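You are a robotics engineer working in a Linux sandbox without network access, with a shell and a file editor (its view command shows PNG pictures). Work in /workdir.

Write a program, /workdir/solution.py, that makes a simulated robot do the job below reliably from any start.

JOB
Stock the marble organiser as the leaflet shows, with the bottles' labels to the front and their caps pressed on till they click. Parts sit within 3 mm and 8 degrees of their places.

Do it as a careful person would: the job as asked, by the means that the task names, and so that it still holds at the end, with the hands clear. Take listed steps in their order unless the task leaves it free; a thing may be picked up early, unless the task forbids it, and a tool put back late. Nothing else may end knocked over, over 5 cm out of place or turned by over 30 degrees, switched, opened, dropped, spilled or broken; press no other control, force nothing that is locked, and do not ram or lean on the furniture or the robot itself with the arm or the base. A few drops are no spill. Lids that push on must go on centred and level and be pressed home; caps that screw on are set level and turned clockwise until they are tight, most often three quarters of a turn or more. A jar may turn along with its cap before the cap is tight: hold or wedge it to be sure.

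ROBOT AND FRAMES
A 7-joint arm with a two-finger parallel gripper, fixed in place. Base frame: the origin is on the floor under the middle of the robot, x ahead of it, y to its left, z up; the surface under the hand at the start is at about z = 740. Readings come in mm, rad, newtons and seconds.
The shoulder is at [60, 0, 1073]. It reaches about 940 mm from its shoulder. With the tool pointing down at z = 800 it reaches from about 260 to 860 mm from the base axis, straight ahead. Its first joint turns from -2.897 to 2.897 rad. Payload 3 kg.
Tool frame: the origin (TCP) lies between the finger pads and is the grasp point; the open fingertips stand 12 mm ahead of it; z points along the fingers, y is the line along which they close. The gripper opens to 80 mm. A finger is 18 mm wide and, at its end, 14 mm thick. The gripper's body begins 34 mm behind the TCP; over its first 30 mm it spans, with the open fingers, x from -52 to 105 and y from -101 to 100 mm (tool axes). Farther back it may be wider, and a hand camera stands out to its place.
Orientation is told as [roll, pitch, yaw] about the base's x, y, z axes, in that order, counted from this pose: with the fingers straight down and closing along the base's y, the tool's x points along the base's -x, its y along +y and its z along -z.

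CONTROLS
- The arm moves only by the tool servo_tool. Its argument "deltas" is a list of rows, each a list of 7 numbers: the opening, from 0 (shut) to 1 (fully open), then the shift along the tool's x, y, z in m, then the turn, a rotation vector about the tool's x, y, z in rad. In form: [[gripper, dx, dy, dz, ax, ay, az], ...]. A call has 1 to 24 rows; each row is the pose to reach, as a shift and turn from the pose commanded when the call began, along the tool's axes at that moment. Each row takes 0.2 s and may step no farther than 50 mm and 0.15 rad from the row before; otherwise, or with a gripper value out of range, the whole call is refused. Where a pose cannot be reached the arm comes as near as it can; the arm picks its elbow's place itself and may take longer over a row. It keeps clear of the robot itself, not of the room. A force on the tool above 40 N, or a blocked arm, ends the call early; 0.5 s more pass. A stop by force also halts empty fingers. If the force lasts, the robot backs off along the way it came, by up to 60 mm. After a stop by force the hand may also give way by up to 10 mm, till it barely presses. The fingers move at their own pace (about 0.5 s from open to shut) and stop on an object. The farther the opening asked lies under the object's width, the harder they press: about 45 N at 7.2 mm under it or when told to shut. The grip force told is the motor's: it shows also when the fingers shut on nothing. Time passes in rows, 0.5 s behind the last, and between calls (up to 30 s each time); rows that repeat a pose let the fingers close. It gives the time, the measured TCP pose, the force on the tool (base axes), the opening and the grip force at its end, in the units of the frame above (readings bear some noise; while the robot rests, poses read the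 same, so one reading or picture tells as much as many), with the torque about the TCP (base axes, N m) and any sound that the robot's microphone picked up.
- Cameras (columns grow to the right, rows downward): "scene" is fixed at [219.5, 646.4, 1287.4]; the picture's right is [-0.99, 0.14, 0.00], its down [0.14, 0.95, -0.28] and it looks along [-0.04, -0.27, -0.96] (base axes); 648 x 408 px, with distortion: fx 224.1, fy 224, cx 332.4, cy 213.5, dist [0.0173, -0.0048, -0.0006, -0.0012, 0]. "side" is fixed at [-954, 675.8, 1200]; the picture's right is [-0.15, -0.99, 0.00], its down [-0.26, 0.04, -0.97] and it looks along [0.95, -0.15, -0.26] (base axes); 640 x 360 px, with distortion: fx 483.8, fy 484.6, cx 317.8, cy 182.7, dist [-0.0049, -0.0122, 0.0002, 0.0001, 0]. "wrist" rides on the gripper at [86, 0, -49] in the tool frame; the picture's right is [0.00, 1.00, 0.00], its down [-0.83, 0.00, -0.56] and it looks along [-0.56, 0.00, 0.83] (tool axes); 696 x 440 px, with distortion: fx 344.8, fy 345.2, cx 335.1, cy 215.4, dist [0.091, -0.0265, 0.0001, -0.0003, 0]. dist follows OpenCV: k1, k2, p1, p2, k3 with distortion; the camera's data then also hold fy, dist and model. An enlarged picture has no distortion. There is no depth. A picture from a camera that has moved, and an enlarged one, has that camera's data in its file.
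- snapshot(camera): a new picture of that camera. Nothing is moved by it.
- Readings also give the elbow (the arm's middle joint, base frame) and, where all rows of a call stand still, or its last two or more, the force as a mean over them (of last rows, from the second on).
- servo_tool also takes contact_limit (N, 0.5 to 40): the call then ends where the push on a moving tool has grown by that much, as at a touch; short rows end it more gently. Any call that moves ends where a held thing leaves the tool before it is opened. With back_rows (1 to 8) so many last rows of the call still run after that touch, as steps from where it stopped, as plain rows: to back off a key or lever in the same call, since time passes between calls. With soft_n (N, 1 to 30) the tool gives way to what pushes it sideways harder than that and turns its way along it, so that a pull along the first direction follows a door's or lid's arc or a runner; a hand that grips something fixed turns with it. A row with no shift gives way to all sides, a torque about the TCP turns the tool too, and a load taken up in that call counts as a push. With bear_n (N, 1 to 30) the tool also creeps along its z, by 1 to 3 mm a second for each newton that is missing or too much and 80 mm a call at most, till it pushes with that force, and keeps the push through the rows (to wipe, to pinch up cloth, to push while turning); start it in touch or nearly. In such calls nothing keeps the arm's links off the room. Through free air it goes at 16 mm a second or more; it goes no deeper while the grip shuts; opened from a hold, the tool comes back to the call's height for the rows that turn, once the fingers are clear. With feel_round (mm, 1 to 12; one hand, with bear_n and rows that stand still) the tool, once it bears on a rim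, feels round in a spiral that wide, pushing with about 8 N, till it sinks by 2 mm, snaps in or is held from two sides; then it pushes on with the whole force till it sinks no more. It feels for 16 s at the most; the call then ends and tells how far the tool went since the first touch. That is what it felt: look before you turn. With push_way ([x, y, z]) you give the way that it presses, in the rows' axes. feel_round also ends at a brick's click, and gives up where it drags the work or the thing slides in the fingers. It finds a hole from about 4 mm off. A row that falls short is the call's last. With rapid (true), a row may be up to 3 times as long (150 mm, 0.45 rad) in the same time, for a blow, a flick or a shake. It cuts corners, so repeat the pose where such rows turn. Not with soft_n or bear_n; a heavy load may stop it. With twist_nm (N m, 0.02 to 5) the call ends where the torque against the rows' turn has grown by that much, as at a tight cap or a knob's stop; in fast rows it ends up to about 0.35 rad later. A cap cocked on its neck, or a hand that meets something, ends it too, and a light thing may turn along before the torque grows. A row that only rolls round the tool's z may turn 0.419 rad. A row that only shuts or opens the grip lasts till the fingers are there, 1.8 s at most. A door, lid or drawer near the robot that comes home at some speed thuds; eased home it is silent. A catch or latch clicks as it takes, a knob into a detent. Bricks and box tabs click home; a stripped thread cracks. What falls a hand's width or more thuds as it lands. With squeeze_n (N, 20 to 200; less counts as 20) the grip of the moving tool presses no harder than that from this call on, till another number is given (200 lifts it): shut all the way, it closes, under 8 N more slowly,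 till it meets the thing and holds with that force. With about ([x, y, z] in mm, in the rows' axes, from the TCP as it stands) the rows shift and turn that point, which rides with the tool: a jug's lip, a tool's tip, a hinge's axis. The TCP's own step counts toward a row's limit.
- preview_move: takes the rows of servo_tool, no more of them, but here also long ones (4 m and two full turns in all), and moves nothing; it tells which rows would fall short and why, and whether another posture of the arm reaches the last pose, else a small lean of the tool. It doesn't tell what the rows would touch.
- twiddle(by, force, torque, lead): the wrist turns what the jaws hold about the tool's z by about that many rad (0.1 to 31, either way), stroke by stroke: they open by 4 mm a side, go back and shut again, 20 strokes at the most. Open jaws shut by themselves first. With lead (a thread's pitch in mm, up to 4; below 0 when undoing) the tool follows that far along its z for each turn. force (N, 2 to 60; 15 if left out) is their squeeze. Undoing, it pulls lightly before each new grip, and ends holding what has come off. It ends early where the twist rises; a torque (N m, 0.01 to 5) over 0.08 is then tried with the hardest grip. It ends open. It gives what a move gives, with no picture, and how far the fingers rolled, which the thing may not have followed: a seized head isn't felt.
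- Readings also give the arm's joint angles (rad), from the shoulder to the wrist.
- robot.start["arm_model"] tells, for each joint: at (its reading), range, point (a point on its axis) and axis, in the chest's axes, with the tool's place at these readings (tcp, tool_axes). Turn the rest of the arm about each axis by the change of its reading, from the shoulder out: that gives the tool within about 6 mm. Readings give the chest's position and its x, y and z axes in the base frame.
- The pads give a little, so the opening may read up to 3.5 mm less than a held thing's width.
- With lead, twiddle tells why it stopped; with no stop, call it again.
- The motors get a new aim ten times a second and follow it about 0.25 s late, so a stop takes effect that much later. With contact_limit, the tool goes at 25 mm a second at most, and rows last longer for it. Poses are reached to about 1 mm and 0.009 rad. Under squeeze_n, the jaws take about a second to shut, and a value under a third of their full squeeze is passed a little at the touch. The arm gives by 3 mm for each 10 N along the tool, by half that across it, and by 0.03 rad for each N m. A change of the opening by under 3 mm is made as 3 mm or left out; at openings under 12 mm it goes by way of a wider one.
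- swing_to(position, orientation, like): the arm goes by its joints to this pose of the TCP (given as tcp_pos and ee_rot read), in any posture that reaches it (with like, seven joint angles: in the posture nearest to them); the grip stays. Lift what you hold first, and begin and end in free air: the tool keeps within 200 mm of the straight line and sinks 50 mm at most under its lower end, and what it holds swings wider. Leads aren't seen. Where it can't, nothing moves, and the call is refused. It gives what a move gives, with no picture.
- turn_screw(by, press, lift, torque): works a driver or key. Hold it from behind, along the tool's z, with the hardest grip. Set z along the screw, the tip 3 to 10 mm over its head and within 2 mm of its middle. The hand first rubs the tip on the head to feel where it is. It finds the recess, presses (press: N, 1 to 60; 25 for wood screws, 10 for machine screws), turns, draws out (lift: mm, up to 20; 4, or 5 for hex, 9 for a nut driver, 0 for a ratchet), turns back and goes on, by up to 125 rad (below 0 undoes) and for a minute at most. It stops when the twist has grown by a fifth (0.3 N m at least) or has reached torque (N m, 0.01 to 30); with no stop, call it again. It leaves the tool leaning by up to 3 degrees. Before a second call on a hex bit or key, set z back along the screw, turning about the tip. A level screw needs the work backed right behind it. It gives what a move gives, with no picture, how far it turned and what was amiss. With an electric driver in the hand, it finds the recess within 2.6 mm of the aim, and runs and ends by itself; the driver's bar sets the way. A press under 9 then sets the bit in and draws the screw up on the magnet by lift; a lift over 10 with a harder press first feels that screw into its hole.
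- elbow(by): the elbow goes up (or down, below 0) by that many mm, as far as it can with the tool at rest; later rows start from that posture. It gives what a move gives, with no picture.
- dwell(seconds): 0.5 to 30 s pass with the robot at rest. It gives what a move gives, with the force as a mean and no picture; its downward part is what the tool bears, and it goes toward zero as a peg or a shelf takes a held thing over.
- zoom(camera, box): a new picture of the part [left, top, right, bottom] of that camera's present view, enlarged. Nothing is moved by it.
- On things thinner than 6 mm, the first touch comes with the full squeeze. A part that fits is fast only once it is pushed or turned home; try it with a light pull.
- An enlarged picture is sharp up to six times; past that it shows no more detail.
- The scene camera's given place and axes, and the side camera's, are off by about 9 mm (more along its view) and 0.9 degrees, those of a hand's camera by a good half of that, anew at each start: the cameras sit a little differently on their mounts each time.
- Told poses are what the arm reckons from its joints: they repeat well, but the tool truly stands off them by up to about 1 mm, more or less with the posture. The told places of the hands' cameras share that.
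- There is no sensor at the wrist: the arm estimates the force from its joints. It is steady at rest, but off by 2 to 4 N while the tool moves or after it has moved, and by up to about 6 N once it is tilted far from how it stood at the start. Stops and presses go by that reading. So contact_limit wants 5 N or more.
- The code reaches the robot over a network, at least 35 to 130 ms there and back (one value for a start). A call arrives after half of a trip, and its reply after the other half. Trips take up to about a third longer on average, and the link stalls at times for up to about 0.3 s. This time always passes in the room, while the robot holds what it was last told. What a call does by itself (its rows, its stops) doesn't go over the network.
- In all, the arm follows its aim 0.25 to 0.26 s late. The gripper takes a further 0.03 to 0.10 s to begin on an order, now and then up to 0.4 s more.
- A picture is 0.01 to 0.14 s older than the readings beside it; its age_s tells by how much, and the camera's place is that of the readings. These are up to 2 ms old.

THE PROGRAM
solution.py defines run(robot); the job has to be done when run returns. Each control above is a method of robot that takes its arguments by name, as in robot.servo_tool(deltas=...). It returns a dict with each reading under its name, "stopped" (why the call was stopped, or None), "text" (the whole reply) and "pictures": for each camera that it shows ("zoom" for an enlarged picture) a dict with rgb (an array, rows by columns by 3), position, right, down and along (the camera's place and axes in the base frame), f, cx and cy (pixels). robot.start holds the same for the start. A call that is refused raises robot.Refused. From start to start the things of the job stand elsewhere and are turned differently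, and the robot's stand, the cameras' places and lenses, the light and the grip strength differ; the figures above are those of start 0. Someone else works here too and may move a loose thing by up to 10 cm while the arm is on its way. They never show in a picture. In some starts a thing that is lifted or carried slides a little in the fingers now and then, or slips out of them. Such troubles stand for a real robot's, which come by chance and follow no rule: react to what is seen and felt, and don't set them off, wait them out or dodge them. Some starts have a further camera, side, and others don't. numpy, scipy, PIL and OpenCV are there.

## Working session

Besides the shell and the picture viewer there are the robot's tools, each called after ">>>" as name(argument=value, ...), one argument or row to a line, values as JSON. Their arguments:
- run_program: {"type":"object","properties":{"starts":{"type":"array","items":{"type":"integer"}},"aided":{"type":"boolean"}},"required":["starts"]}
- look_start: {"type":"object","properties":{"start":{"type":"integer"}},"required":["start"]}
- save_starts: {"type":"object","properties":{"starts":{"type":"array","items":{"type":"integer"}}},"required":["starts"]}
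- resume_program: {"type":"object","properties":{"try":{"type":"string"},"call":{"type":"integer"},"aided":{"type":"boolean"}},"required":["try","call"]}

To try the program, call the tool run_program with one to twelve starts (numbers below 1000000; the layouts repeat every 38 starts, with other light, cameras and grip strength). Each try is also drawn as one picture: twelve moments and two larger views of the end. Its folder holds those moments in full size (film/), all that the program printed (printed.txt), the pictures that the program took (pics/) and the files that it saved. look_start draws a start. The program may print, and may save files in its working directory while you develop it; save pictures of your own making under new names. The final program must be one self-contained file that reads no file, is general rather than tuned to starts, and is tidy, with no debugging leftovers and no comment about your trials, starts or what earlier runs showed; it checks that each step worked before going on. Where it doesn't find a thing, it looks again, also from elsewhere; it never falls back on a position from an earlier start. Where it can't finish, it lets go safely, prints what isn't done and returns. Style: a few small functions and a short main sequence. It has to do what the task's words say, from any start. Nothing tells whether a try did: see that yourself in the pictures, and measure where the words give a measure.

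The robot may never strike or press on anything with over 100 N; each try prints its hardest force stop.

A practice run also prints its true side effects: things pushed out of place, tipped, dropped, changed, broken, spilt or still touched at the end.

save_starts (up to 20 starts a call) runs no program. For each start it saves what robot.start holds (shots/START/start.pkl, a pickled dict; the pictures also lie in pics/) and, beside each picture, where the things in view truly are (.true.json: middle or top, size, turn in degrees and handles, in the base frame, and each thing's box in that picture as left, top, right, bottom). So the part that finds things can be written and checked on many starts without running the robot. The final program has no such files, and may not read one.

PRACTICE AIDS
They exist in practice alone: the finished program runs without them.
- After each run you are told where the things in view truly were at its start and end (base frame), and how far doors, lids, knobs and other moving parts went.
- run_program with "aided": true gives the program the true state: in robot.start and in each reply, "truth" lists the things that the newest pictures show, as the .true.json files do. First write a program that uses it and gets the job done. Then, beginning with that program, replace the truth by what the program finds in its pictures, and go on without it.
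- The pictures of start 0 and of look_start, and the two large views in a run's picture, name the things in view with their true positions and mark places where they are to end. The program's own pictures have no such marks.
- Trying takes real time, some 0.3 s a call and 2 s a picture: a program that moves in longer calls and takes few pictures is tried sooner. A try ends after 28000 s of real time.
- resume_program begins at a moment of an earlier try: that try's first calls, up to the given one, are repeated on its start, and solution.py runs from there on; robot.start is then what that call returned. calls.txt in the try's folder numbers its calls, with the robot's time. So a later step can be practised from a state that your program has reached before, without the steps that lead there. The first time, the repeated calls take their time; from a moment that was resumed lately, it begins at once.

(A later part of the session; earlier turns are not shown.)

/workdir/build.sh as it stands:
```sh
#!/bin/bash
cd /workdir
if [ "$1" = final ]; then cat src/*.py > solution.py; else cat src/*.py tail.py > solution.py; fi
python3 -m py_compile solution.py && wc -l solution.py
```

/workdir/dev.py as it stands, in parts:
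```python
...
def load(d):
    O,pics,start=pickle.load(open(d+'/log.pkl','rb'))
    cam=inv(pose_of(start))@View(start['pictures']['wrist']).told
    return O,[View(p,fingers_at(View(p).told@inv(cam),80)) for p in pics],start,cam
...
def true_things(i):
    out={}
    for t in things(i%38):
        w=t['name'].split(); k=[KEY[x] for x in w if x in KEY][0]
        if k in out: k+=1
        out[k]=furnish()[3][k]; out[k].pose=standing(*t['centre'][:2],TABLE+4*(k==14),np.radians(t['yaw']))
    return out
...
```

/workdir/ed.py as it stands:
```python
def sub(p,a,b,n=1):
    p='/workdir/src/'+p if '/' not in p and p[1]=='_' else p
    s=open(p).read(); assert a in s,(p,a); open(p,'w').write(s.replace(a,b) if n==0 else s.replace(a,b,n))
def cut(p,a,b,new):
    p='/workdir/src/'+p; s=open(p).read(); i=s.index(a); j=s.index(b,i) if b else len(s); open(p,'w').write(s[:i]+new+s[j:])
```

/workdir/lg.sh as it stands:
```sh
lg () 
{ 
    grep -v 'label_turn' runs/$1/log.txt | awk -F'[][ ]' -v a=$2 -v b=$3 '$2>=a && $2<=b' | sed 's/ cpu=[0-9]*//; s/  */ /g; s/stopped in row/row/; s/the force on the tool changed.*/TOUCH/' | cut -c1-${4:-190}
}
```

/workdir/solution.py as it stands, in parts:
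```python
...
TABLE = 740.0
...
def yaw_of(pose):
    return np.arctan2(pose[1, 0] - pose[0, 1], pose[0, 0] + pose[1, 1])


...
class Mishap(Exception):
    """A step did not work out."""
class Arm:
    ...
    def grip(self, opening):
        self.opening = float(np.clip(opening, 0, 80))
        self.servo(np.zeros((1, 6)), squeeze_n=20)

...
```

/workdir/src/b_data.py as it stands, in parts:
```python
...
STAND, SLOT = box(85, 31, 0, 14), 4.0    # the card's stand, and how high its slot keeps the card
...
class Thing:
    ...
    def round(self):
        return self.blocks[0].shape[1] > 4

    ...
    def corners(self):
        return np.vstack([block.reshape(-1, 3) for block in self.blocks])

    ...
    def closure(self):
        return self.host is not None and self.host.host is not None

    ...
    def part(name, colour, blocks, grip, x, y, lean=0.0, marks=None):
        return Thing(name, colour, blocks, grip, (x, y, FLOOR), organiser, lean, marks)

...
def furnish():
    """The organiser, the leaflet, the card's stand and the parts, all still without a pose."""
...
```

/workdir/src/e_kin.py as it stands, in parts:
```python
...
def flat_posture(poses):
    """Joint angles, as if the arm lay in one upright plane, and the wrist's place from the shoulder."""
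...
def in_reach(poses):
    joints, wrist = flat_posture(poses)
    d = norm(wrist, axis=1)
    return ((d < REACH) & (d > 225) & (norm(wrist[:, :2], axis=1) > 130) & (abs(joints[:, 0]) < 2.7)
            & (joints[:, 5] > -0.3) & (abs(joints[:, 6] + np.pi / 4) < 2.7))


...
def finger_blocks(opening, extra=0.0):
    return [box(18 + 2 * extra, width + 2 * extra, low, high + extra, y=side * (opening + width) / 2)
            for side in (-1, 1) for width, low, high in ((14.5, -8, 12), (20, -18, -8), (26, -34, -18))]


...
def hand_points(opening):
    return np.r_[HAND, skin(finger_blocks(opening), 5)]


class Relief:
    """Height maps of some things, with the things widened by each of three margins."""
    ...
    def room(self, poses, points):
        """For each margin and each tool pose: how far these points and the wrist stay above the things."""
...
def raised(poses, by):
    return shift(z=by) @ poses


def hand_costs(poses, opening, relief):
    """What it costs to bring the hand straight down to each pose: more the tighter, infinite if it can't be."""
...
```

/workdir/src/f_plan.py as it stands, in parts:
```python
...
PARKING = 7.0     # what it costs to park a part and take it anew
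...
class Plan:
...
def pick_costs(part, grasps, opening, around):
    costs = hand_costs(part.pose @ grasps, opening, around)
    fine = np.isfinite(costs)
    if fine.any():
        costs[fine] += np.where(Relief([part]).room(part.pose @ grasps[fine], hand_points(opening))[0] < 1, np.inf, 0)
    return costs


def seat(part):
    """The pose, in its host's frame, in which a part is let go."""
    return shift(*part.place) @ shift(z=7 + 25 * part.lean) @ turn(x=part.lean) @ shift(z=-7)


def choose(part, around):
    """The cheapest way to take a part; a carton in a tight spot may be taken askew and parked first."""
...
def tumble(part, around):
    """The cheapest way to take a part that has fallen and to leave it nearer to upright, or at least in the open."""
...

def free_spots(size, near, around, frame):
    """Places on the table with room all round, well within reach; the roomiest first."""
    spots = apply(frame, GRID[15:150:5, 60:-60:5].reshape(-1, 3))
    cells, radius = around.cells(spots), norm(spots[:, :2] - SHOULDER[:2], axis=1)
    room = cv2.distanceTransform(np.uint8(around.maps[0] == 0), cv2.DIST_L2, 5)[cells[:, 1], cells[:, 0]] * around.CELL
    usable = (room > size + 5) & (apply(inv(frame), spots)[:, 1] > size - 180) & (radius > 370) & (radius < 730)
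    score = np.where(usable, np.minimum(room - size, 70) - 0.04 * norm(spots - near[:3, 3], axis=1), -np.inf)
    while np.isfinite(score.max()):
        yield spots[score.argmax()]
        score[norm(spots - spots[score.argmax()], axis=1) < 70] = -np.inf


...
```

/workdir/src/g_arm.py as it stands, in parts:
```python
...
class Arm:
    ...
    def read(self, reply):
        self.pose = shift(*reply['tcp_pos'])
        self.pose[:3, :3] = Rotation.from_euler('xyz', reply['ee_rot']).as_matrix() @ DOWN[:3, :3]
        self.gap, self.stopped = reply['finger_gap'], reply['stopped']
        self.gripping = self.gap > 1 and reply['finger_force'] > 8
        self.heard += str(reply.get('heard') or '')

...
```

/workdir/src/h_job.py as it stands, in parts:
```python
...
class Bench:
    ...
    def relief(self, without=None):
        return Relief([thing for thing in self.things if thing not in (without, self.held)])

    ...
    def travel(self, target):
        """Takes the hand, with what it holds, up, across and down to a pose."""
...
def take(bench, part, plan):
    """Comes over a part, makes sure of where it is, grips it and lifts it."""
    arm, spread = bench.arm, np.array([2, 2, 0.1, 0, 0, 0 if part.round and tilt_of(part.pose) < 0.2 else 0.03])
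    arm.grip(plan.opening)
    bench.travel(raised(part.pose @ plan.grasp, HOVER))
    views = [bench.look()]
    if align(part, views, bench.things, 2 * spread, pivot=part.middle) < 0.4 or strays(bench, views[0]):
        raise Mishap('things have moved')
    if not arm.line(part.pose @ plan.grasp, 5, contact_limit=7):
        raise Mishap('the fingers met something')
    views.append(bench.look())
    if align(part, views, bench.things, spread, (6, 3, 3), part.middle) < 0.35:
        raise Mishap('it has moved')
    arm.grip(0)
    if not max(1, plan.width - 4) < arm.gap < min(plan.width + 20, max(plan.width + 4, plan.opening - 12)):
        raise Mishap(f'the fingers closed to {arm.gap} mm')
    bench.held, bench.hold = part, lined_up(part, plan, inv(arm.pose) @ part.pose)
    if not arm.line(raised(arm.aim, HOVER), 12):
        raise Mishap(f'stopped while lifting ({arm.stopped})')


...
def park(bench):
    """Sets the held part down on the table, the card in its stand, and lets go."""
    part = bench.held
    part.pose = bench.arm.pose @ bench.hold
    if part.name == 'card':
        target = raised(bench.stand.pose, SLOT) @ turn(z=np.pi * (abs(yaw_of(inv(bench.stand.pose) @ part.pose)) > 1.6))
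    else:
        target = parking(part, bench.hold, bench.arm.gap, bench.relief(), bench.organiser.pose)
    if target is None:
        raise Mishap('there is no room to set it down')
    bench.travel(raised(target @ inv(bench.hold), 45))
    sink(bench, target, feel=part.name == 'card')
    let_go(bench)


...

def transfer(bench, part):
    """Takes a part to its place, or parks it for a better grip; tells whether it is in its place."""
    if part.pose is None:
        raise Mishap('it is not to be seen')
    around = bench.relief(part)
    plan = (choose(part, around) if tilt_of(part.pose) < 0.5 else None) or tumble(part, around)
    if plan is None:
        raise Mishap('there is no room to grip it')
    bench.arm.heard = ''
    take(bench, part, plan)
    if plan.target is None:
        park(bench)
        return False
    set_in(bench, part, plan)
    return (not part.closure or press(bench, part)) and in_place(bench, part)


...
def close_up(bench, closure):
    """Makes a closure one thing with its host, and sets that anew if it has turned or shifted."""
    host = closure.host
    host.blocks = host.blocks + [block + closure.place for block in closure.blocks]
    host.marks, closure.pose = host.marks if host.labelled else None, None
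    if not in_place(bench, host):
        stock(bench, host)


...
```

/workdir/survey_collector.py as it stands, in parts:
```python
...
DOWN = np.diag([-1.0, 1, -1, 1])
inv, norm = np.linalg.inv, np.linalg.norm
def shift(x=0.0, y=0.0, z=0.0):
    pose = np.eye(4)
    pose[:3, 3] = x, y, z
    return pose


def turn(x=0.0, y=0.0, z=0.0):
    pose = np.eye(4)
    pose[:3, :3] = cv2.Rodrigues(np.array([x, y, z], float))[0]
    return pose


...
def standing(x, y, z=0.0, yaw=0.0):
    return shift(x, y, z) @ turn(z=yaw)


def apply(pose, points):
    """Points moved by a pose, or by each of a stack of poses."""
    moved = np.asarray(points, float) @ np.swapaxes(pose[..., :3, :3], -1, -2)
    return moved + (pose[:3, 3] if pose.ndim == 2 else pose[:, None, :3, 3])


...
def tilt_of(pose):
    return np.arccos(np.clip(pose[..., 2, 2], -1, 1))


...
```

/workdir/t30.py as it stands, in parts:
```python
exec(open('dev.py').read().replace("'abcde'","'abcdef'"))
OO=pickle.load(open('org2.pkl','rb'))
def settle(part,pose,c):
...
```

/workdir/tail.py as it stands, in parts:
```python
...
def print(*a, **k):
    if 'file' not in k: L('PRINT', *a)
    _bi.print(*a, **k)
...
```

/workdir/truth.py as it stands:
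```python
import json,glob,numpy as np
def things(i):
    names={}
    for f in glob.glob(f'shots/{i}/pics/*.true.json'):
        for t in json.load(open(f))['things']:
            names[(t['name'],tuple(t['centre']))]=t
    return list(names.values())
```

View /workdir/v/a.png

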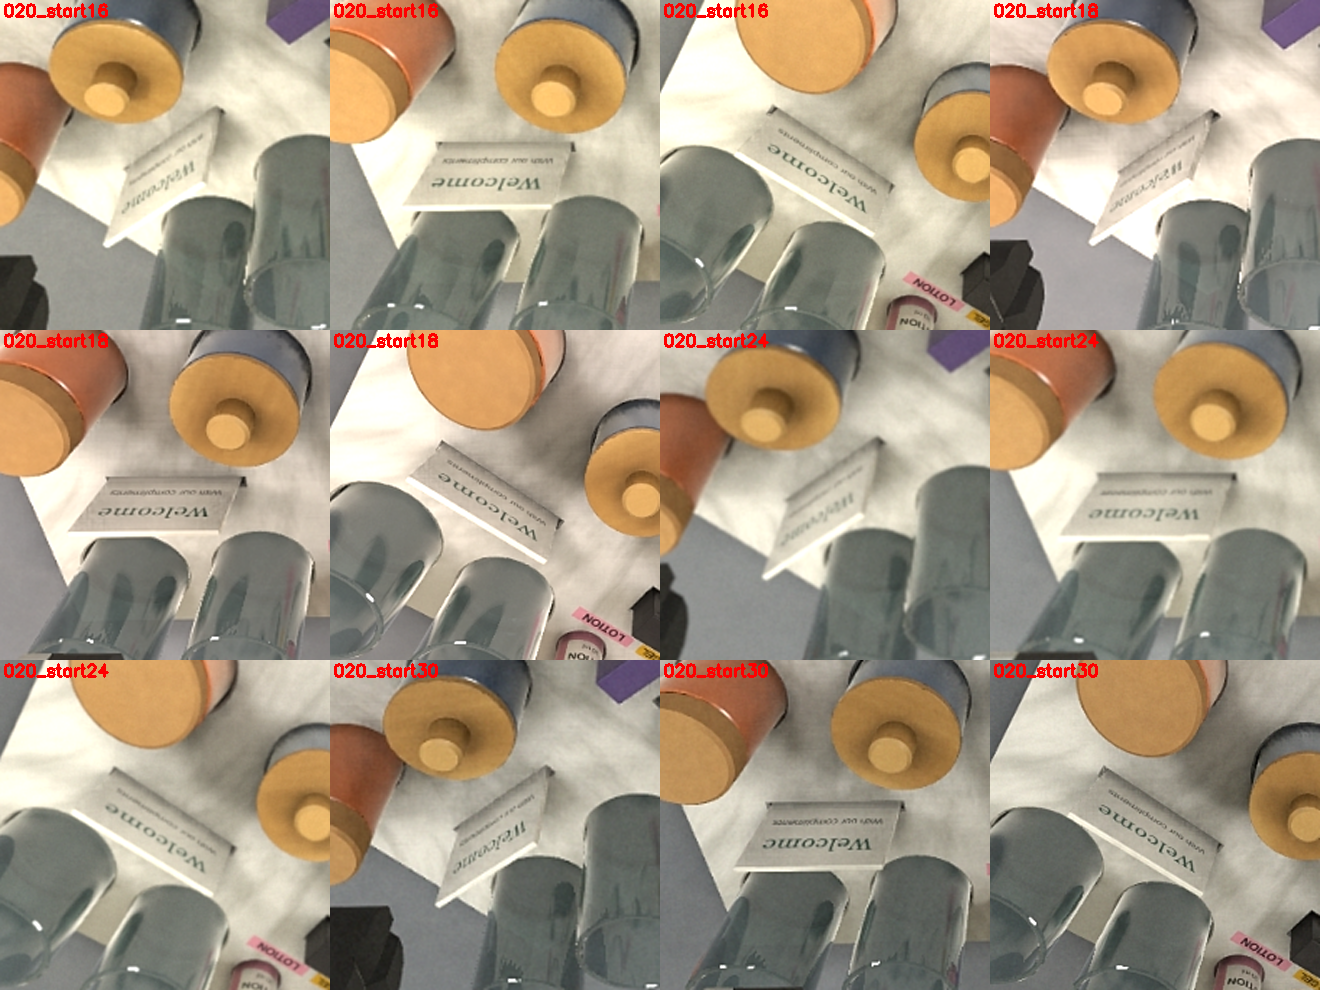

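```bash
cd /workdir && python3 - <<'E'
from ed import *
sub('f_plan.py','''def free_spots(''','''def by_edges(card, around):
    """The way to take a fallen card by its side edges, with the hand leaning so that it can stand it in its slot."""
    face, width = np.sign(card.pose[2, 1]), np.ptp(card.corners[:, 0])
    leans, heights, spins = np.array([*product(np.radians((37, 30, 45, 22)), (36, 44, 28), (1, -1))]).T
    grasps = np.array([shift(0, -1.3 * face, height) @ turn(x=face * (lean - np.pi / 2)) @ shift(0, 9 * face, 12)
                       @ turn(z=spin * np.pi / 2) @ DOWN for lean, height, spin in zip(leans, heights, spins)])
    clear = inv(card.pose) @ raised(card.pose, 3) @ grasps
    targets = np.array([seat(card) @ turn(z=yaw) for yaw in (0, np.pi)])
    costs = (hand_costs(card.host.pose @ targets[:, None] @ grasps, width + 7, around)
             + pick_costs(card, clear, 80, around) + np.linspace(0, 2, len(grasps)))
    k, n = np.unravel_index(costs.argmin(), costs.shape)
    return Plan(grasps[n], width, 80, grasps[n], targets[k]) if np.isfinite(costs[k, n]) else None


def plan_for(part, around):
    if tilt_of(part.pose) < 0.5:
        return choose(part, around) or tumble(part, around)
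    return part.name == 'card' and abs(part.pose[2, 0]) < 0.3 and by_edges(part, around) or tumble(part, around)


def free_spots(''')
sub('h_job.py',"""    around = bench.relief(part)
    plan = (choose(part, around) if tilt_of(part.pose) < 0.5 else None) or tumble(part, around)
""","""    plan = plan_for(part, bench.relief(part))
""")
sub('h_job.py',"pivot=part.middle) < 0.4 or strays","pivot=part.middle) < 0.3 or strays")
sub('h_job.py',"(6, 3, 3), part.middle) < 0.35","(6, 3, 3), part.middle) < 0.3")
sub('h_job.py',"host.blocks + [block + closure.place for block in closure.blocks]","host.blocks + [block + closure.place for block in closure.blocks if block[1, 0, 2] + closure.place[2] > host.height + 2]")
E
cat > t38.py <<'E'
exec(open('dev.py').read().replace("'abcde'","'abcdef'"))
OO=pickle.load(open('org2.pkl','rb')); rng=np.random.default_rng(0)
for i in range(0,38,2):
    org,leaf,stand,parts=furnish(); known=[org,leaf,stand]+parts
    x,y,a=OO[i]; org.pose=standing(x,y,740,a); T=true_things(i)
    for k,t in T.items(): parts[k].pose=t.pose
    for p in parts[:14]: p.pose=p.goal
    c=parts[14]; stand.pose=raised(c.pose,-4); rel=Relief([t for t in known if t is not c]); out=[]
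    for n in range(6):
        spot_=list(islice(free_spots(45,c.pose,rel,org.pose),4))[n%4]
        c.pose=standing(*spot_[:2],741.5,rng.uniform(0,6.3))@turn(x=np.pi/2*rng.choice([-1,1]))@shift(z=-28)
        p=by_edges(c,rel)
        if p: 
            low=apply(c.pose@p.grasp,np.reshape(finger_blocks(80),(-1,3)))[:,2].min()-740
            out.append('%d/%d l%.1f'%(np.degrees(tilt_of(c.pose@p.grasp@DOWN)).round(),np.degrees(tilt_of(org.pose@p.target@p.grasp@DOWN)).round(),low))
        else: out.append('--')
    print(i,np.round([x,y]),out)
E
python3 t38.py
```

```text
0 [348 400] ['--', '--', '--', '--', '--', '--']
2 [496 -52] ['--', '--', '--', '--', '--', '--']
4 [408 420] ['--', '--', '--', '--', '--', '--']
6 [368 448] ['--', '--', '--', '--', '--', '--']
8 [436 444] ['--', '--', '--', '--', '--', '--']
10 [ 484 -104] ['--', '--', '--', '--', '--', '--']
12 [468 344] ['--', '--', '--', '--', '--', '--']
14 [ 284 -428] ['--', '--', '--', '--', '--', '--']
16 [452 308] ['--', '--', '--', '--', '--', '--']
18 [368 380] ['--', '--', '--', '--', '--', '--']
20 [508 296] ['--', '--', '--', '--', '--', '--']
22 [460 296] ['--', '--', '--', '--', '--', '--']
24 [456 -20] ['--', '--', '--', '--', '--', '--']
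26 [372 440] ['--', '--', '--', '--', '--', '--']
28 [ 260 -416] ['--', '--', '--', '--', '--', '--']
30 [448 448] ['--', '--', '--', '--', '--', '--']
32 [472  68] ['--', '--', '--', '--', '--', '--']
34 [532 -16] ['--', '--', '--', '--', '--', '--']
36 [448 312] ['--', '--', '--', '--', '--', '--']
```

```bash
cd /workdir && cat > t39.py <<'E'
exec(open('dev.py').read().replace("'abcde'","'abcdef'"))
OO=pickle.load(open('org2.pkl','rb')); rng=np.random.default_rng(0)
for i in (0,2,12,14,30,34):
    org,leaf,stand,parts=furnish(); known=[org,leaf,stand]+parts
    x,y,a=OO[i]; org.pose=standing(x,y,740,a); T=true_things(i)
    for k,t in T.items(): parts[k].pose=t.pose
    for p in parts[:14]: p.pose=p.goal
    card=c=parts[14]; stand.pose=raised(c.pose,-4); rel=Relief([t for t in known if t is not c]); face=1
    spot_=list(islice(free_spots(45,c.pose,rel,org.pose),4))[0]
    c.pose=standing(*spot_[:2],741.5,rng.uniform(0,6.3))@turn(x=np.pi/2)@shift(z=-28)
    leans, heights, spins = np.array([*product(np.radians((45,37, 30, 22)), (44,), (1, -1))]).T
    grasps = np.array([shift(0, -1.3 * face, height) @ turn(x=face * (lean - np.pi / 2)) @ shift(0, 9 * face, 12)
                       @ turn(z=spin * np.pi / 2) @ DOWN for lean, height, spin in zip(leans, heights, spins)])
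    clear = inv(card.pose) @ raised(card.pose, 3) @ grasps
    print(i,'pick',pick_costs(c,clear,80,rel))
    for nm,tg in (('slot',c.goal),('stand',raised(stand.pose,4))):
      for yaw in (0,np.pi):
        P=tg@turn(z=yaw)@grasps; print('  ',nm,in_reach(P)*1,rel.room(P,hand_points(71))[0].round(),np.degrees(flat_posture(P)[0][:,5]).round(), np.degrees(flat_posture(P)[0][:2,6]).round())
E
python3 t39.py
```

```text
0 pick [inf inf inf inf inf inf inf inf]
   slot [1 1 1 1 1 1 1 1] [-37. -22. -49. -99. -59. -99. -70. -99.] [ 85.  85.  96.  96. 105. 105. 117. 117.] [  -2. -182.]
   slot [0 0 0 0 0 0 0 0] [ 19.   2.  16. -99.   6. -99.  -5. -99.] [-56. -56. -60. -60. -53. -53. -64. -64.] [-188.   -8.]
   stand [1 1 1 1 1 1 1 1] [ 21.  21.  20. -99.  18. -99. -99. -99.] [4. 4. 4. 4. 5. 5. 8. 8.] [-93.  87.]
   stand [1 1 1 1 1 1 1 1] [  7.   7.  -1. -99.  -7. -99. -99. -99.] [74. 74. 82. 82. 90. 90. 98. 98.] [  47. -133.]
2 pick [ inf  inf  inf  inf  inf  inf  inf 0.03]
   slot [1 1 1 1 1 1 1 1] [-37. -22. -49. -99. -59. -99. -70. -99.] [ 79.  79.  89.  89.  98.  98. 108. 108.] [ -16. -196.]
   slot [0 0 0 0 0 0 0 0] [ 19.   1.  16. -99.   6. -99.  -5. -99.] [-48. -48. -54. -54. -54. -54. -48. -48.] [124. -56.]
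   stand [1 1 1 1 1 1 1 1] [ 17.  17.   9. -99.   3. -99. -99. -99.] [ -9.  -9. -12. -12. -12. -12. -10. -10.] [-107.   73.]
   stand [1 1 1 1 0 0 0 0] [  2.   7.  -8. -99. -21. -99. -99. -99.] [ 94.  94. 109. 109. 119. 119. 124. 124.] [  37. -143.]
12 pick [ inf 0.06  inf 0.06 0.09 0.06 0.09 0.07]
   slot [1 1 1 1 1 1 0 0] [-37. -22. -49. -99. -59. -99. -70. -99.] [ 93.  93. 105. 105. 117. 117. 134. 134.] [ -14. -194.]
   slot [0 0 0 0 0 0 0 0] [ 19.   1.  16. -99.   6. -99.  -5. -99.] [-41. -41. -50. -50. -53. -53. -51. -51.] [-220.  -40.]
   stand [1 1 1 1 1 1 1 1] [ 21.  21.  20. -99.  18. -99. -99. -99.] [8. 8. 5. 5. 5. 5. 6. 6.] [-104.   76.]
   stand [0 0 0 0 0 0 0 0] [ 21.  21.  20. -99.  18. -99. -99. -99.] [106. 106. 111. 111. 116. 116. 120. 120.] [  44. -136.]
14 pick [ inf  inf  inf 0.01 0.16 0.   0.16 0.  ]
   slot [1 0 1 0 1 0 1 0] [-37. -22. -49. -99. -59. -99. -70. -99.] [ 84.  84.  94.  94. 103. 103. 114. 114.] [ -24. -204.]
   slot [0 0 0 0 0 0 0 0] [ 19.   1.  16. -99.   6. -99.  -5. -99.] [-33. -33. -37. -37. -38. -38. -35. -35.] [116. -64.]
   stand [1 1 1 1 1 1 1 1] [ 21.  21.  20. -99.  18. -99. -99. -99.] [ -4.  -4.  -8.  -8. -10. -10.  -9.  -9.] [-114.   66.]
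   stand [0 0 0 0 0 0 0 0] [ 21.  21.   9. -99.   3. -99. -99. -99.] [110. 110. 116. 116. 121. 121. 127. 127.] [  35. -145.]
30 pick [ inf  inf  inf  inf  inf 0.76  inf 0.16]
   slot [1 1 0 0 0 0 0 0] [-37. -22. -49. -99. -59. -99. -70. -99.] [104. 104. 124. 124. 130. 130. 136. 136.] [  -5. -185.]
   slot [0 0 0 0 0 0 0 0] [ 19.   2.  16. -99.   6. -99.  -5. -99.] [-41. -41. -52. -52. -56. -56. -56. -56.] [-195.  -15.]
   stand [1 1 1 1 1 1 1 1] [ 21.  21.  20. -99.  18. -99. -99. -99.] [15. 15. 15. 15. 15. 15. 17. 17.] [-96.  84.]
   stand [0 0 0 0 0 0 0 0] [ 21.  21.  20. -99.  18. -99. -99. -99.] [101. 101. 106. 106. 110. 110. 115. 115.] [  50. -130.]
34 pick [ inf 0.05  inf 0.05 0.11 0.05 0.11 0.05]
   slot [1 1 1 1 1 1 1 1] [-37. -22. -49. -99. -59. -99. -70. -99.] [ 83.  83.  94.  94. 103. 103. 114. 114.] [ -12. -192.]
   slot [0 0 0 0 0 0 0 0] [ 19.  -5.  11. -99.  -6. -99. -26. -99.] [-50. -50. -58. -58. -60. -60. -55. -55.] [-222.  -42.]
   stand [1 1 1 1 1 1 1 1] [ 21.  21.  20. -99.  12. -99. -99. -99.] [-2. -2. -3. -3. -3. -3. -1. -1.] [-101.   79.]
   stand [1 1 1 1 0 0 0 0] [ 21.  21.  20. -99.  18. -99. -99. -99.] [ 88.  88.  99.  99. 116. 116. 121. 121.] [  42. -138.]
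```

```bash
cd /workdir && python3 - <<'E'
from ed import *
cut('f_plan.py','def by_edges(','def free_spots(','''def edge_holds(card, leans):
    """Tool poses on the side edges of a fallen card, leaning towards its top, with the fingertips at its lower face."""
    face = np.sign(card.pose[2, 1])
    return np.array([shift(0, -1.3 * face, height) @ turn(x=face * (lean - np.pi / 2)) @ shift(0, 9 * face, 12)
                     @ turn(z=spin * np.pi / 2) @ DOWN for lean, height, spin in product(leans, (40, 30), (1, -1))])


def slots(stand):
    return np.array([stand.pose @ standing(0, 0, SLOT, yaw) for yaw in (0, np.pi)])


def by_edges(card, stand, around):
    """The way to take a fallen card so that it can be stood in its stand or, failing that, laid in the open."""
    grasps, width = edge_holds(card, np.radians((37, 45, 30, 0))), np.ptp(card.corners[:, 0])
    costs = (pick_costs(replace(card, pose=raised(card.pose, 3)), grasps, 80, around) + np.linspace(0, 2, len(grasps))
             + hand_costs(slots(stand)[:, None] @ grasps, width + 7, around).min(0).clip(0, PARKING) - 3 * (np.arange(len(grasps)) > 11) * 0)
    grasp = grasps[costs.argmin()]
    return Plan(grasp, width, 80, grasp, None) if np.isfinite(costs.min()) else None


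''')
sub('h_job.py',"""    plan = plan_for(part, bench.relief(part))
""","""    plan = plan_for(bench, part)
""")
sub('h_job.py','def transfer(bench','''def plan_for(bench, part):
    around, plan = bench.relief(part), None
    if tilt_of(part.pose) < 0.5:
        plan = choose(part, around)
    elif part.name == 'card' and abs(part.pose[2, 0]) < 0.3:
        plan = by_edges(part, bench.stand, around)
    return plan or tumble(part, around)


def transfer(bench''')
sub('h_job.py',"""        target = raised(bench.stand.pose, SLOT) @ turn(z=np.pi * (abs(yaw_of(inv(bench.stand.pose) @ part.pose)) > 1.6))
""","""        target = slots(bench.stand)[hand_costs(slots(bench.stand) @ inv(bench.hold), bench.arm.gap + 7, bench.relief()).argmin()]
""")
E
cat > drop3.py <<'E'

_set_in, _dropped = set_in, set()
def set_in(bench, part, plan):
    arm = bench.arm
    if part in _dropped: return _set_in(bench, part, plan)
    _dropped.add(part)
    rel = bench.relief(); spot_ = next(free_spots(90, bench.organiser.pose, rel, bench.organiser.pose))
    out = np.arctan2(spot_[1], spot_[0] - 60)
    at = min((standing(*spot_[:2], TABLE + 12, out + k * np.pi / 2) @ turn(x=0.3) @ inv(bench.hold) for k in (1, -1)), key=lambda p: abs(flat_posture(p[None])[0][0, 6] + .8))
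    bench.travel(at); arm.grip(80)
    raise Mishap('DROPPED on purpose')
_stock = stock
TRIES = 6
def stock(bench, part):
    if part.name == 'card': _stock(bench, part)
E
./build.sh && cat drop3.py >> solution.py
```

```text
1523 solution.py
```

>>> run_program(
  starts=[2,12,14],
  aided=true,
)

```text
start 2: the program ran to its end; ended at 359 s after 166 calls; force stops 0; side effects: none; picture: runs/022_start2/film.png
truly, at the start (base frame, mm): small shampoo bottle middle [505.0, 225.0, 774.0], turned -76.0 degrees; small conditioner bottle middle [481.0, 157.0, 774.0], turned 148.0 degrees; small bath gel bottle middle [413.0, 329.0, 774.0], turned -100.0 degrees; small lotion bottle middle [413.0, 258.0, 774.0], turned -52.0 degrees; dental kit carton middle [716.0, 212.0, 757.0], turned -119.0 degrees; comb carton middle [595.0, 261.0, 760.0], turned 89.0 degrees; shower cap carton middle [635.0, -361.0, 766.0], turned 8.0 degrees; sewing kit carton middle [400.0, -327.0, 762.0], turned -115.0 degrees; smoked glass middle [595.0, -279.0, 779.0], turned -101.0 degrees; smoked glass middle [601.0, -486.0, 779.0], turned 61.0 degrees; cotton pad jar middle [370.0, -432.0, 762.0], turned 57.0 degrees; bamboo lid middle [516.0, -320.0, 752.0], turned 100.0 degrees; bath salts jar middle [456.0, -525.0, 767.0], turned 176.0 degrees; cork stopper middle [321.0, -205.0, 750.0], turned 151.0 degrees; welcome card middle [470.0, -475.0, 772.0], turned 0.0 degrees; black bottle cap middle [477.0, 388.0, 748.0], turned -62.0 degrees
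truly, at the end (base frame, mm): small shampoo bottle middle [505.0, 225.0, 774.0], turned -76.0 degrees; small conditioner bottle middle [481.0, 157.0, 774.0], turned 148.0 degrees; small bath gel bottle middle [413.0, 329.0, 774.0], turned -100.0 degrees; small lotion bottle middle [413.0, 258.0, 774.0], turned -52.0 degrees; dental kit carton middle [716.0, 212.0, 757.0], turned -119.0 degrees; comb carton middle [595.0, 261.0, 760.0], turned 89.0 degrees; shower cap carton middle [635.0, -361.0, 766.0], turned 8.0 degrees; sewing kit carton middle [400.0, -327.0, 762.0], turned -115.0 degrees; smoked glass middle [595.0, -279.0, 779.0], turned -101.0 degrees; smoked glass middle [601.0, -486.0, 779.0], turned 61.0 degrees; cotton pad jar middle [370.0, -432.0, 762.0], turned 57.0 degrees; bamboo lid middle [516.0, -320.0, 752.0], turned 100.0 degrees; bath salts jar middle [456.0, -525.0, 767.0], turned 176.0 degrees; cork stopper middle [321.0, -205.0, 750.0], turned 151.0 degrees; welcome card middle [454.0, -440.0, 751.0], turned 0.0 degrees; black bottle cap middle [477.0, 388.0, 748.0], turned -62.0 degrees
card: DROPPED on purpose
card: stopped on the way (None)
solution.py:1058: UserWarning: Gimbal lock detected. Setting third angle to zero since it is not possible to uniquely determine all angles.
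  there = (first[2, 3] < arm.aim[2, 3] + 1 or arm.line(first, 20)) and all(move(stop) for stop in stops)
card: there is no room to grip it
card: there is no room to grip it
card: there is no room to grip it
card: there is no room to grip it
Not done: shampoo bottle, conditioner bottle, bath gel bottle, lotion bottle, cap, cap, cap, cap, glass, glass, dental kit, comb, shower cap, sewing kit, card, cotton pad jar, bath salts jar, bamboo lid, cork
calls 166 sim 359.1 cpu 63

start 12: the program ran to its end; ended at 513 s after 225 calls; force stops 0; side effects: none; picture: runs/022_start12/film.png
truly, at the start (base frame, mm): small shampoo bottle middle [285.0, 568.0, 774.0], turned -34.0 degrees; small conditioner bottle middle [244.0, 497.0, 774.0], turned -116.0 degrees; small bath gel bottle middle [152.0, 615.0, 774.0], turned -48.0 degrees; small lotion bottle middle [249.0, 614.0, 774.0], turned 22.0 degrees; dental kit carton middle [50.0, 630.0, 757.0], turned -118.0 degrees; comb carton middle [201.0, 727.0, 760.0], turned -111.0 degrees; shower cap carton middle [329.0, 243.0, 766.0], turned -48.0 degrees; sewing kit carton middle [714.0, 211.0, 762.0], turned -129.0 degrees; smoked glass middle [718.0, 87.0, 779.0], turned -3.0 degrees; smoked glass middle [579.0, 112.0, 779.0], turned 151.0 degrees; cotton pad jar middle [596.0, 449.0, 762.0], turned 67.0 degrees; bamboo lid middle [806.0, 133.0, 752.0], turned -88.0 degrees; bath salts jar middle [706.0, 319.0, 767.0], turned 64.0 degrees; cork stopper middle [615.0, -10.0, 750.0], turned -59.0 degrees; welcome card middle [774.0, 32.0, 772.0], turned 45.0 degrees; black bottle cap middle [88.0, 509.0, 748.0], turned -22.0 degrees
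truly, at the end (base frame, mm): small shampoo bottle middle [285.0, 568.0, 774.0], turned -34.0 degrees; small conditioner bottle middle [244.0, 497.0, 774.0], turned -116.0 degrees; small bath gel bottle middle [152.0, 615.0, 774.0], turned -48.0 degrees; small lotion bottle middle [249.0, 614.0, 774.0], turned 22.0 degrees; dental kit carton middle [50.0, 630.0, 757.0], turned -118.0 degrees; comb carton middle [201.0, 727.0, 760.0], turned -111.0 degrees; shower cap carton middle [329.0, 243.0, 766.0], turned -48.0 degrees; sewing kit carton middle [714.0, 211.0, 762.0], turned -129.0 degrees; smoked glass middle [719.0, 88.0, 779.0], turned -6.0 degrees; smoked glass middle [581.0, 114.0, 779.0], turned 151.0 degrees; cotton pad jar middle [596.0, 449.0, 762.0], turned 67.0 degrees; bamboo lid middle [806.0, 133.0, 752.0], turned -88.0 degrees; bath salts jar middle [706.0, 319.0, 767.0], turned 64.0 degrees; cork stopper middle [615.0, -10.0, 750.0], turned -59.0 degrees; welcome card middle [722.0, -45.0, 741.0], turned -73.0 degrees; black bottle cap middle [88.0, 509.0, 748.0], turned -22.0 degrees
card: DROPPED on purpose
card: stopped on the way (None)
card: things have moved
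card: stopped on the way (stopped in row 14: the held thing left the tool; the commanded pose is now the measured one)
card: stopped on the way (None)
card: there is no room to grip it
Not done: shampoo bottle, conditioner bottle, bath gel bottle, lotion bottle, cap, cap, cap, cap, glass, glass, dental kit, comb, shower cap, sewing kit, card, cotton pad jar, bath salts jar, bamboo lid, cork
calls 225 sim 513.0 cpu 93

start 14: the program ran to its end; ended at 92 s after 41 calls; force stops 0; side effects: hk card is still touched; picture: runs/022_start14/film.png
truly, at the start (base frame, mm): small shampoo bottle middle [387.0, -224.0, 774.0], turned -111.0 degrees; small conditioner bottle middle [478.0, -318.0, 774.0], turned 111.0 degrees; small bath gel bottle middle [530.0, -78.0, 774.0], turned -141.0 degrees; small lotion bottle middle [470.0, -151.0, 774.0], turned -41.0 degrees; dental kit carton middle [685.0, -135.0, 757.0], turned 124.0 degrees; comb carton middle [598.0, -241.0, 760.0], turned 76.0 degrees; shower cap carton middle [-23.0, -550.0, 766.0], turned -43.0 degrees; sewing kit carton middle [92.0, -781.0, 762.0], turned -148.0 degrees; smoked glass middle [363.0, -810.0, 779.0], turned 116.0 degrees; smoked glass middle [64.0, -714.0, 779.0], turned -112.0 degrees; cotton pad jar middle [-129.0, -726.0, 762.0], turned 54.0 degrees; bamboo lid middle [-149.0, -617.0, 752.0], turned -12.0 degrees; bath salts jar middle [202.0, -692.0, 767.0], turned 127.0 degrees; cork stopper middle [49.0, -403.0, 750.0], turned 162.0 degrees; welcome card middle [-39.0, -704.0, 772.0], turned -45.0 degrees; black bottle cap middle [588.0, -65.0, 748.0], turned -159.0 degrees
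truly, at the end (base frame, mm): small shampoo bottle middle [387.0, -224.0, 774.0], turned -111.0 degrees; small conditioner bottle middle [478.0, -318.0, 774.0], turned 111.0 degrees; small bath gel bottle middle [530.0, -78.0, 774.0], turned -141.0 degrees; small lotion bottle middle [470.0, -151.0, 774.0], turned -41.0 degrees; dental kit carton middle [685.0, -135.0, 757.0], turned 124.0 degrees; comb carton middle [598.0, -241.0, 760.0], turned 76.0 degrees; shower cap carton middle [-23.0, -550.0, 766.0], turned -43.0 degrees; sewing kit carton middle [92.0, -781.0, 762.0], turned -148.0 degrees; smoked glass middle [363.0, -810.0, 779.0], turned 116.0 degrees; smoked glass middle [64.0, -714.0, 779.0], turned -112.0 degrees; cotton pad jar middle [-129.0, -726.0, 762.0], turned 54.0 degrees; bamboo lid middle [-149.0, -617.0, 752.0], turned -12.0 degrees; bath salts jar middle [202.0, -692.0, 767.0], turned 127.0 degrees; cork stopper middle [49.0, -403.0, 750.0], turned 162.0 degrees; welcome card middle [-39.0, -703.0, 832.0], turned -45.0 degrees; black bottle cap middle [588.0, -65.0, 748.0], turned -159.0 degrees
lan)
    ~~~~~~^^^^^^^^^^^^^^^^^^^
  File "solution.py", line 1530, in set_in
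    rel = bench.relief(); spot_ = next(free_spots(90, bench.organiser.pose, rel, bench.organiser.pose))
                                  ~~~~^^^^^^^^^^^^^^^^^^^^^^^^^^^^^^^^^^^^^^^^^^^^^^^^^^^^^^^^^^^^^^^^^
StopIteration

calls 41 sim 92.3 cpu 20
```

```bash
cd /workdir && . ./lg.sh; lg 022_start2 42 100 185 | grep -v 'snapshot' | awk 'NR<4 || /find|TAKE|PARK|SINK|RECOVER|PRINT|align|gap [0-7]/' | head -60
```

```text
[42 t=96] servo 23 [459.5 -50.2 859.9] [ 0. -0.1 -0.1] F [ 0.9 0.5 -1. ] gap 3.1 25.7 
[43 t=99] servo 16 [678.1 200.5 852.9] [ 6.6 5.9 67.7] F [ 1.6 1.4 -0.8] gap 3.1 25.9 
[44 t=103] servo 15 [612.8 488.6 810.2] [ 17.1 -0.2 130.4] F [ 0.1 1.9 -0.5] gap 3.1 26.4 
[45 t=104] servo 1 [613.2 488.4 797.1] [ 17.1 -0.2 130.3] F [0.5 1.2 0. ] gap 3.1 25.8 
[46 t=105] servo 1 {'squeeze_n': 20} [613.1 488.3 796.9] [ 17.1 -0.2 130.3] F [ 0.8 1.1 -0.1] gap 79.9 0.1 
[46 t=105] PRINT card: DROPPED on purpose
[46 t=105] RECOVER card
[47 t=106] servo 1 {'squeeze_n': 20} [613.1 488.3 796.9] [ 17.1 -0.2 130.3] F [ 0.6 1.2 -0.2] gap 79.9 0.1 
[48 t=108] servo 7 [613. 488.4 856.2] [ 17.1 -0.2 130.3] F [ 1.5 0.6 -0.5] gap 79.9 0.1 
[49 t=113] swing 0 [586.1 548.4 970. ] [ 0. -0.1 -55.8] F [ 0.6 1.3 -1.9] gap 79.9 0.1 
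[51 t=115] swing 0 [506.6 469.9 970. ] [0.2 0. 0.1] F [ 0.5 2.2 -0.9] gap 79.9 0.0 
[53 t=118] swing 0 [610.4 366.9 969.8] [ 0.1 0.2 89.8] F [ 0.9 1.4 -1.3] gap 79.9 0.0 
[55 t=122] swing 0 [677.1 444.2 969.9] [ 0.1 -0.2 -179.9] F [ 1.1 2.1 -1.2] gap 79.9 0.0 
[57 t=128] swing 0 [596.6 464.9 870.8] [-0.2 -0.1 40.2] F [ 0.6 0.9 -0.8] gap 79.9 0.0 
[59 t=131] swing 0 [647.3 460.8 871.3] [ 0.2 0.1 130. ] F [ 0.7 0.9 -1.3] gap 79.9 0.1 
[61 t=134] swing 0 [634.2 497.2 870.9] [ 0.2 0.1 -140. ] F [-0.5 0.6 -1.1] gap 79.9 0.0 
[63 t=142] swing 0 [601.5 515.8 871.4] [ 0. 0. -49.9] F [ 1.3 1.3 -2.3] gap 79.9 0.1 
[64 t=142] find -> card mid [624.4 487.9 741.1] tilt 90 low -1 TRUE off [-0.6 -0.1 0.1] tilt 90
[64 t=142] TAKE card
[65 t=146] servo 1 {'squeeze_n': 20} [601.5 515.7 871.4] [ 0. 0. -49.8] F [ 1.2 1.3 -2.3] gap 79.9 0.0 
[66 t=149] swing 0 [626.9 490.2 811.8] [-1. -0.2 39.7] F [ 0.7 0.6 -0.9] gap 79.9 0.1 
[67 t=149] align#10 card n=1 s=0.73 d=[ 0.4 0.3 -0.2] rv[ 0. 0. -0.2] -> [603.3 470.4 740.8] rv[44.8 97.3 96.7]
[68 t=152] servo 13 {'contact_limit': 7} [626.6 490.1 752.9] [-0.9 -0.3 39.7] F [ 1.4 -0.7 2. ] gap 79.9 0.0 
[69 t=152] align#11 card n=2 s=0.75 d=[-0.1 0.1 0. ] rv[-0. -0. -0.1] -> [603.2 470.5 740.9] rv[44.8 97.3 96.7]
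[70 t=154] servo 1 {'squeeze_n': 20} [626.9 489.9 752.9] [-0.8 -0.3 39.7] F [1.3 1.6 1.4] gap 63.2 18.2 
[71 t=155] servo 6 [626.8 490.4 811.1] [-0.8 -0.2 39.7] F [ 0. 0.7 -1.3] gap 63.2 18.1 
[71 t=155] PARK
[72 t=159] servo 14 [ 627.1 489.9 1083.9] [-0.8 0.2 39.7] F [ 2.1 0.8 -1.2] gap 63.2 17.8 
[73 t=164] servo 22 [ 756. 60.9 1073.7] [-33.8 -19.1 -16.3] F [ 1.3 2.4 -0.9] gap 63.2 18.0 
[74 t=169] servo 22 [ 660.3 -287.5 1093.6] [-49. -59.9 -37.9] F [ 0.1 1.5 -0.6] gap 63.2 18.1 
[75 t=174] servo 21 [ 469.3 -463.2 1084.9] [-145.6 -90. 55.6] F [0.9 1.7 0.2] gap 63.2 18.5 
[76 t=176] servo 14 [ 470.7 -462.5 972.5] [ 18.8 -89.4 -109. ] F [-0.3 2.3 0. ] gap 63.2 18.4 
[76 t=176] PRINT card: stopped on the way (None)
[76 t=176] RECOVER card
[76 t=176] PARK
[77 t=177] servo 2 [ 471. -462.3 964.2] [ -7. -89. -83.7] F [-0.6 1.9 -0.8] gap 63.2 17.7 
[81 t=178] servo 24 {'contact_limit': 6} [ 472.1 -461.7 949.4] [ -3.5 -88.3 -87.6] F [ 0. 1.1 -1. ] gap 63.2 18.4 
[82 t=179] servo 1 {'squeeze_n': 20} [ 472.1 -461.7 949.4] [ -3.4 -88.3 -87.7] F [ 0. 1.1 -1. ] gap 71.1 0.1 HEARD thud
[83 t=181] servo 6 [ 471.6 -463.8 1009.6] [ -3.9 -88.2 -87.3] F [ 1.7 1.5 -0.5] gap 71.1 0.2 
[84 t=182] servo 1 {'squeeze_n': 20} [ 471.7 -463.7 1009.6] [ -3.5 -88.3 -87.6] F [ 1.6 1.3 -0.5] gap 79.9 0.1 
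[85 t=183] servo 3 [ 471.9 -463.6 1060.1] [ -5.3 -88.2 -85.8] F [ 0.4 1.5 -0.9] gap 79.9 0.0 
[86 t=188] swing 0 [ 471.6 -369.6 1059.4] [ -0.2 0.1 -90.1] F [ 1. 1.2 -0.9] gap 79.9 0.1 
[87 t=189] servo 5 [ 472.2 -369.9 970.3] [ -0.1 0.1 -90.1] F [ 0.4 1.7 -1.3] gap 79.9 0.1 
[89 t=193] swing 0 [ 368.1 -473.4 970. ] [-0.1 0.1 -0.1] F [ 0.2 1. -0.7] gap 79.9 0.1 
[91 t=196] swing 0 [ 471.9 -577. 969.8] [ 0.3 0. 89.8] F [-0.2 1. 0.4] gap 79.9 0.1 
[93 t=197] servo 2 [ 471.9 -576.9 1010.2] [ 0.3 0. 89.8] F [ 0. 0.8 -2. ] gap 79.9 0.1 
[94 t=204] swing 0 [ 575.9 -473.3 1009.9] [ 0.1 0. -145.7] F [-0.2 1.9 -1.2] gap 79.9 0.0 
[95 t=205] servo 2 [ 575.3 -473.5 970.2] [ 0.1 0. -145.7] F [ 0.3 0.5 -1.4] gap 79.9 0.1 
[97 t=208] swing 0 [ 493.1 -442.7 882.2] [ 0.2 0. -145.7] F [ 1.4 -1.5 -0.5] gap 79.9 0.0 
[99 t=211] swing 0 [ 457.9 -407.3 881.7] [ 0. -0.2 -89.9] F [ 1.2 0.8 -1.1] gap 79.9 0.0 
```

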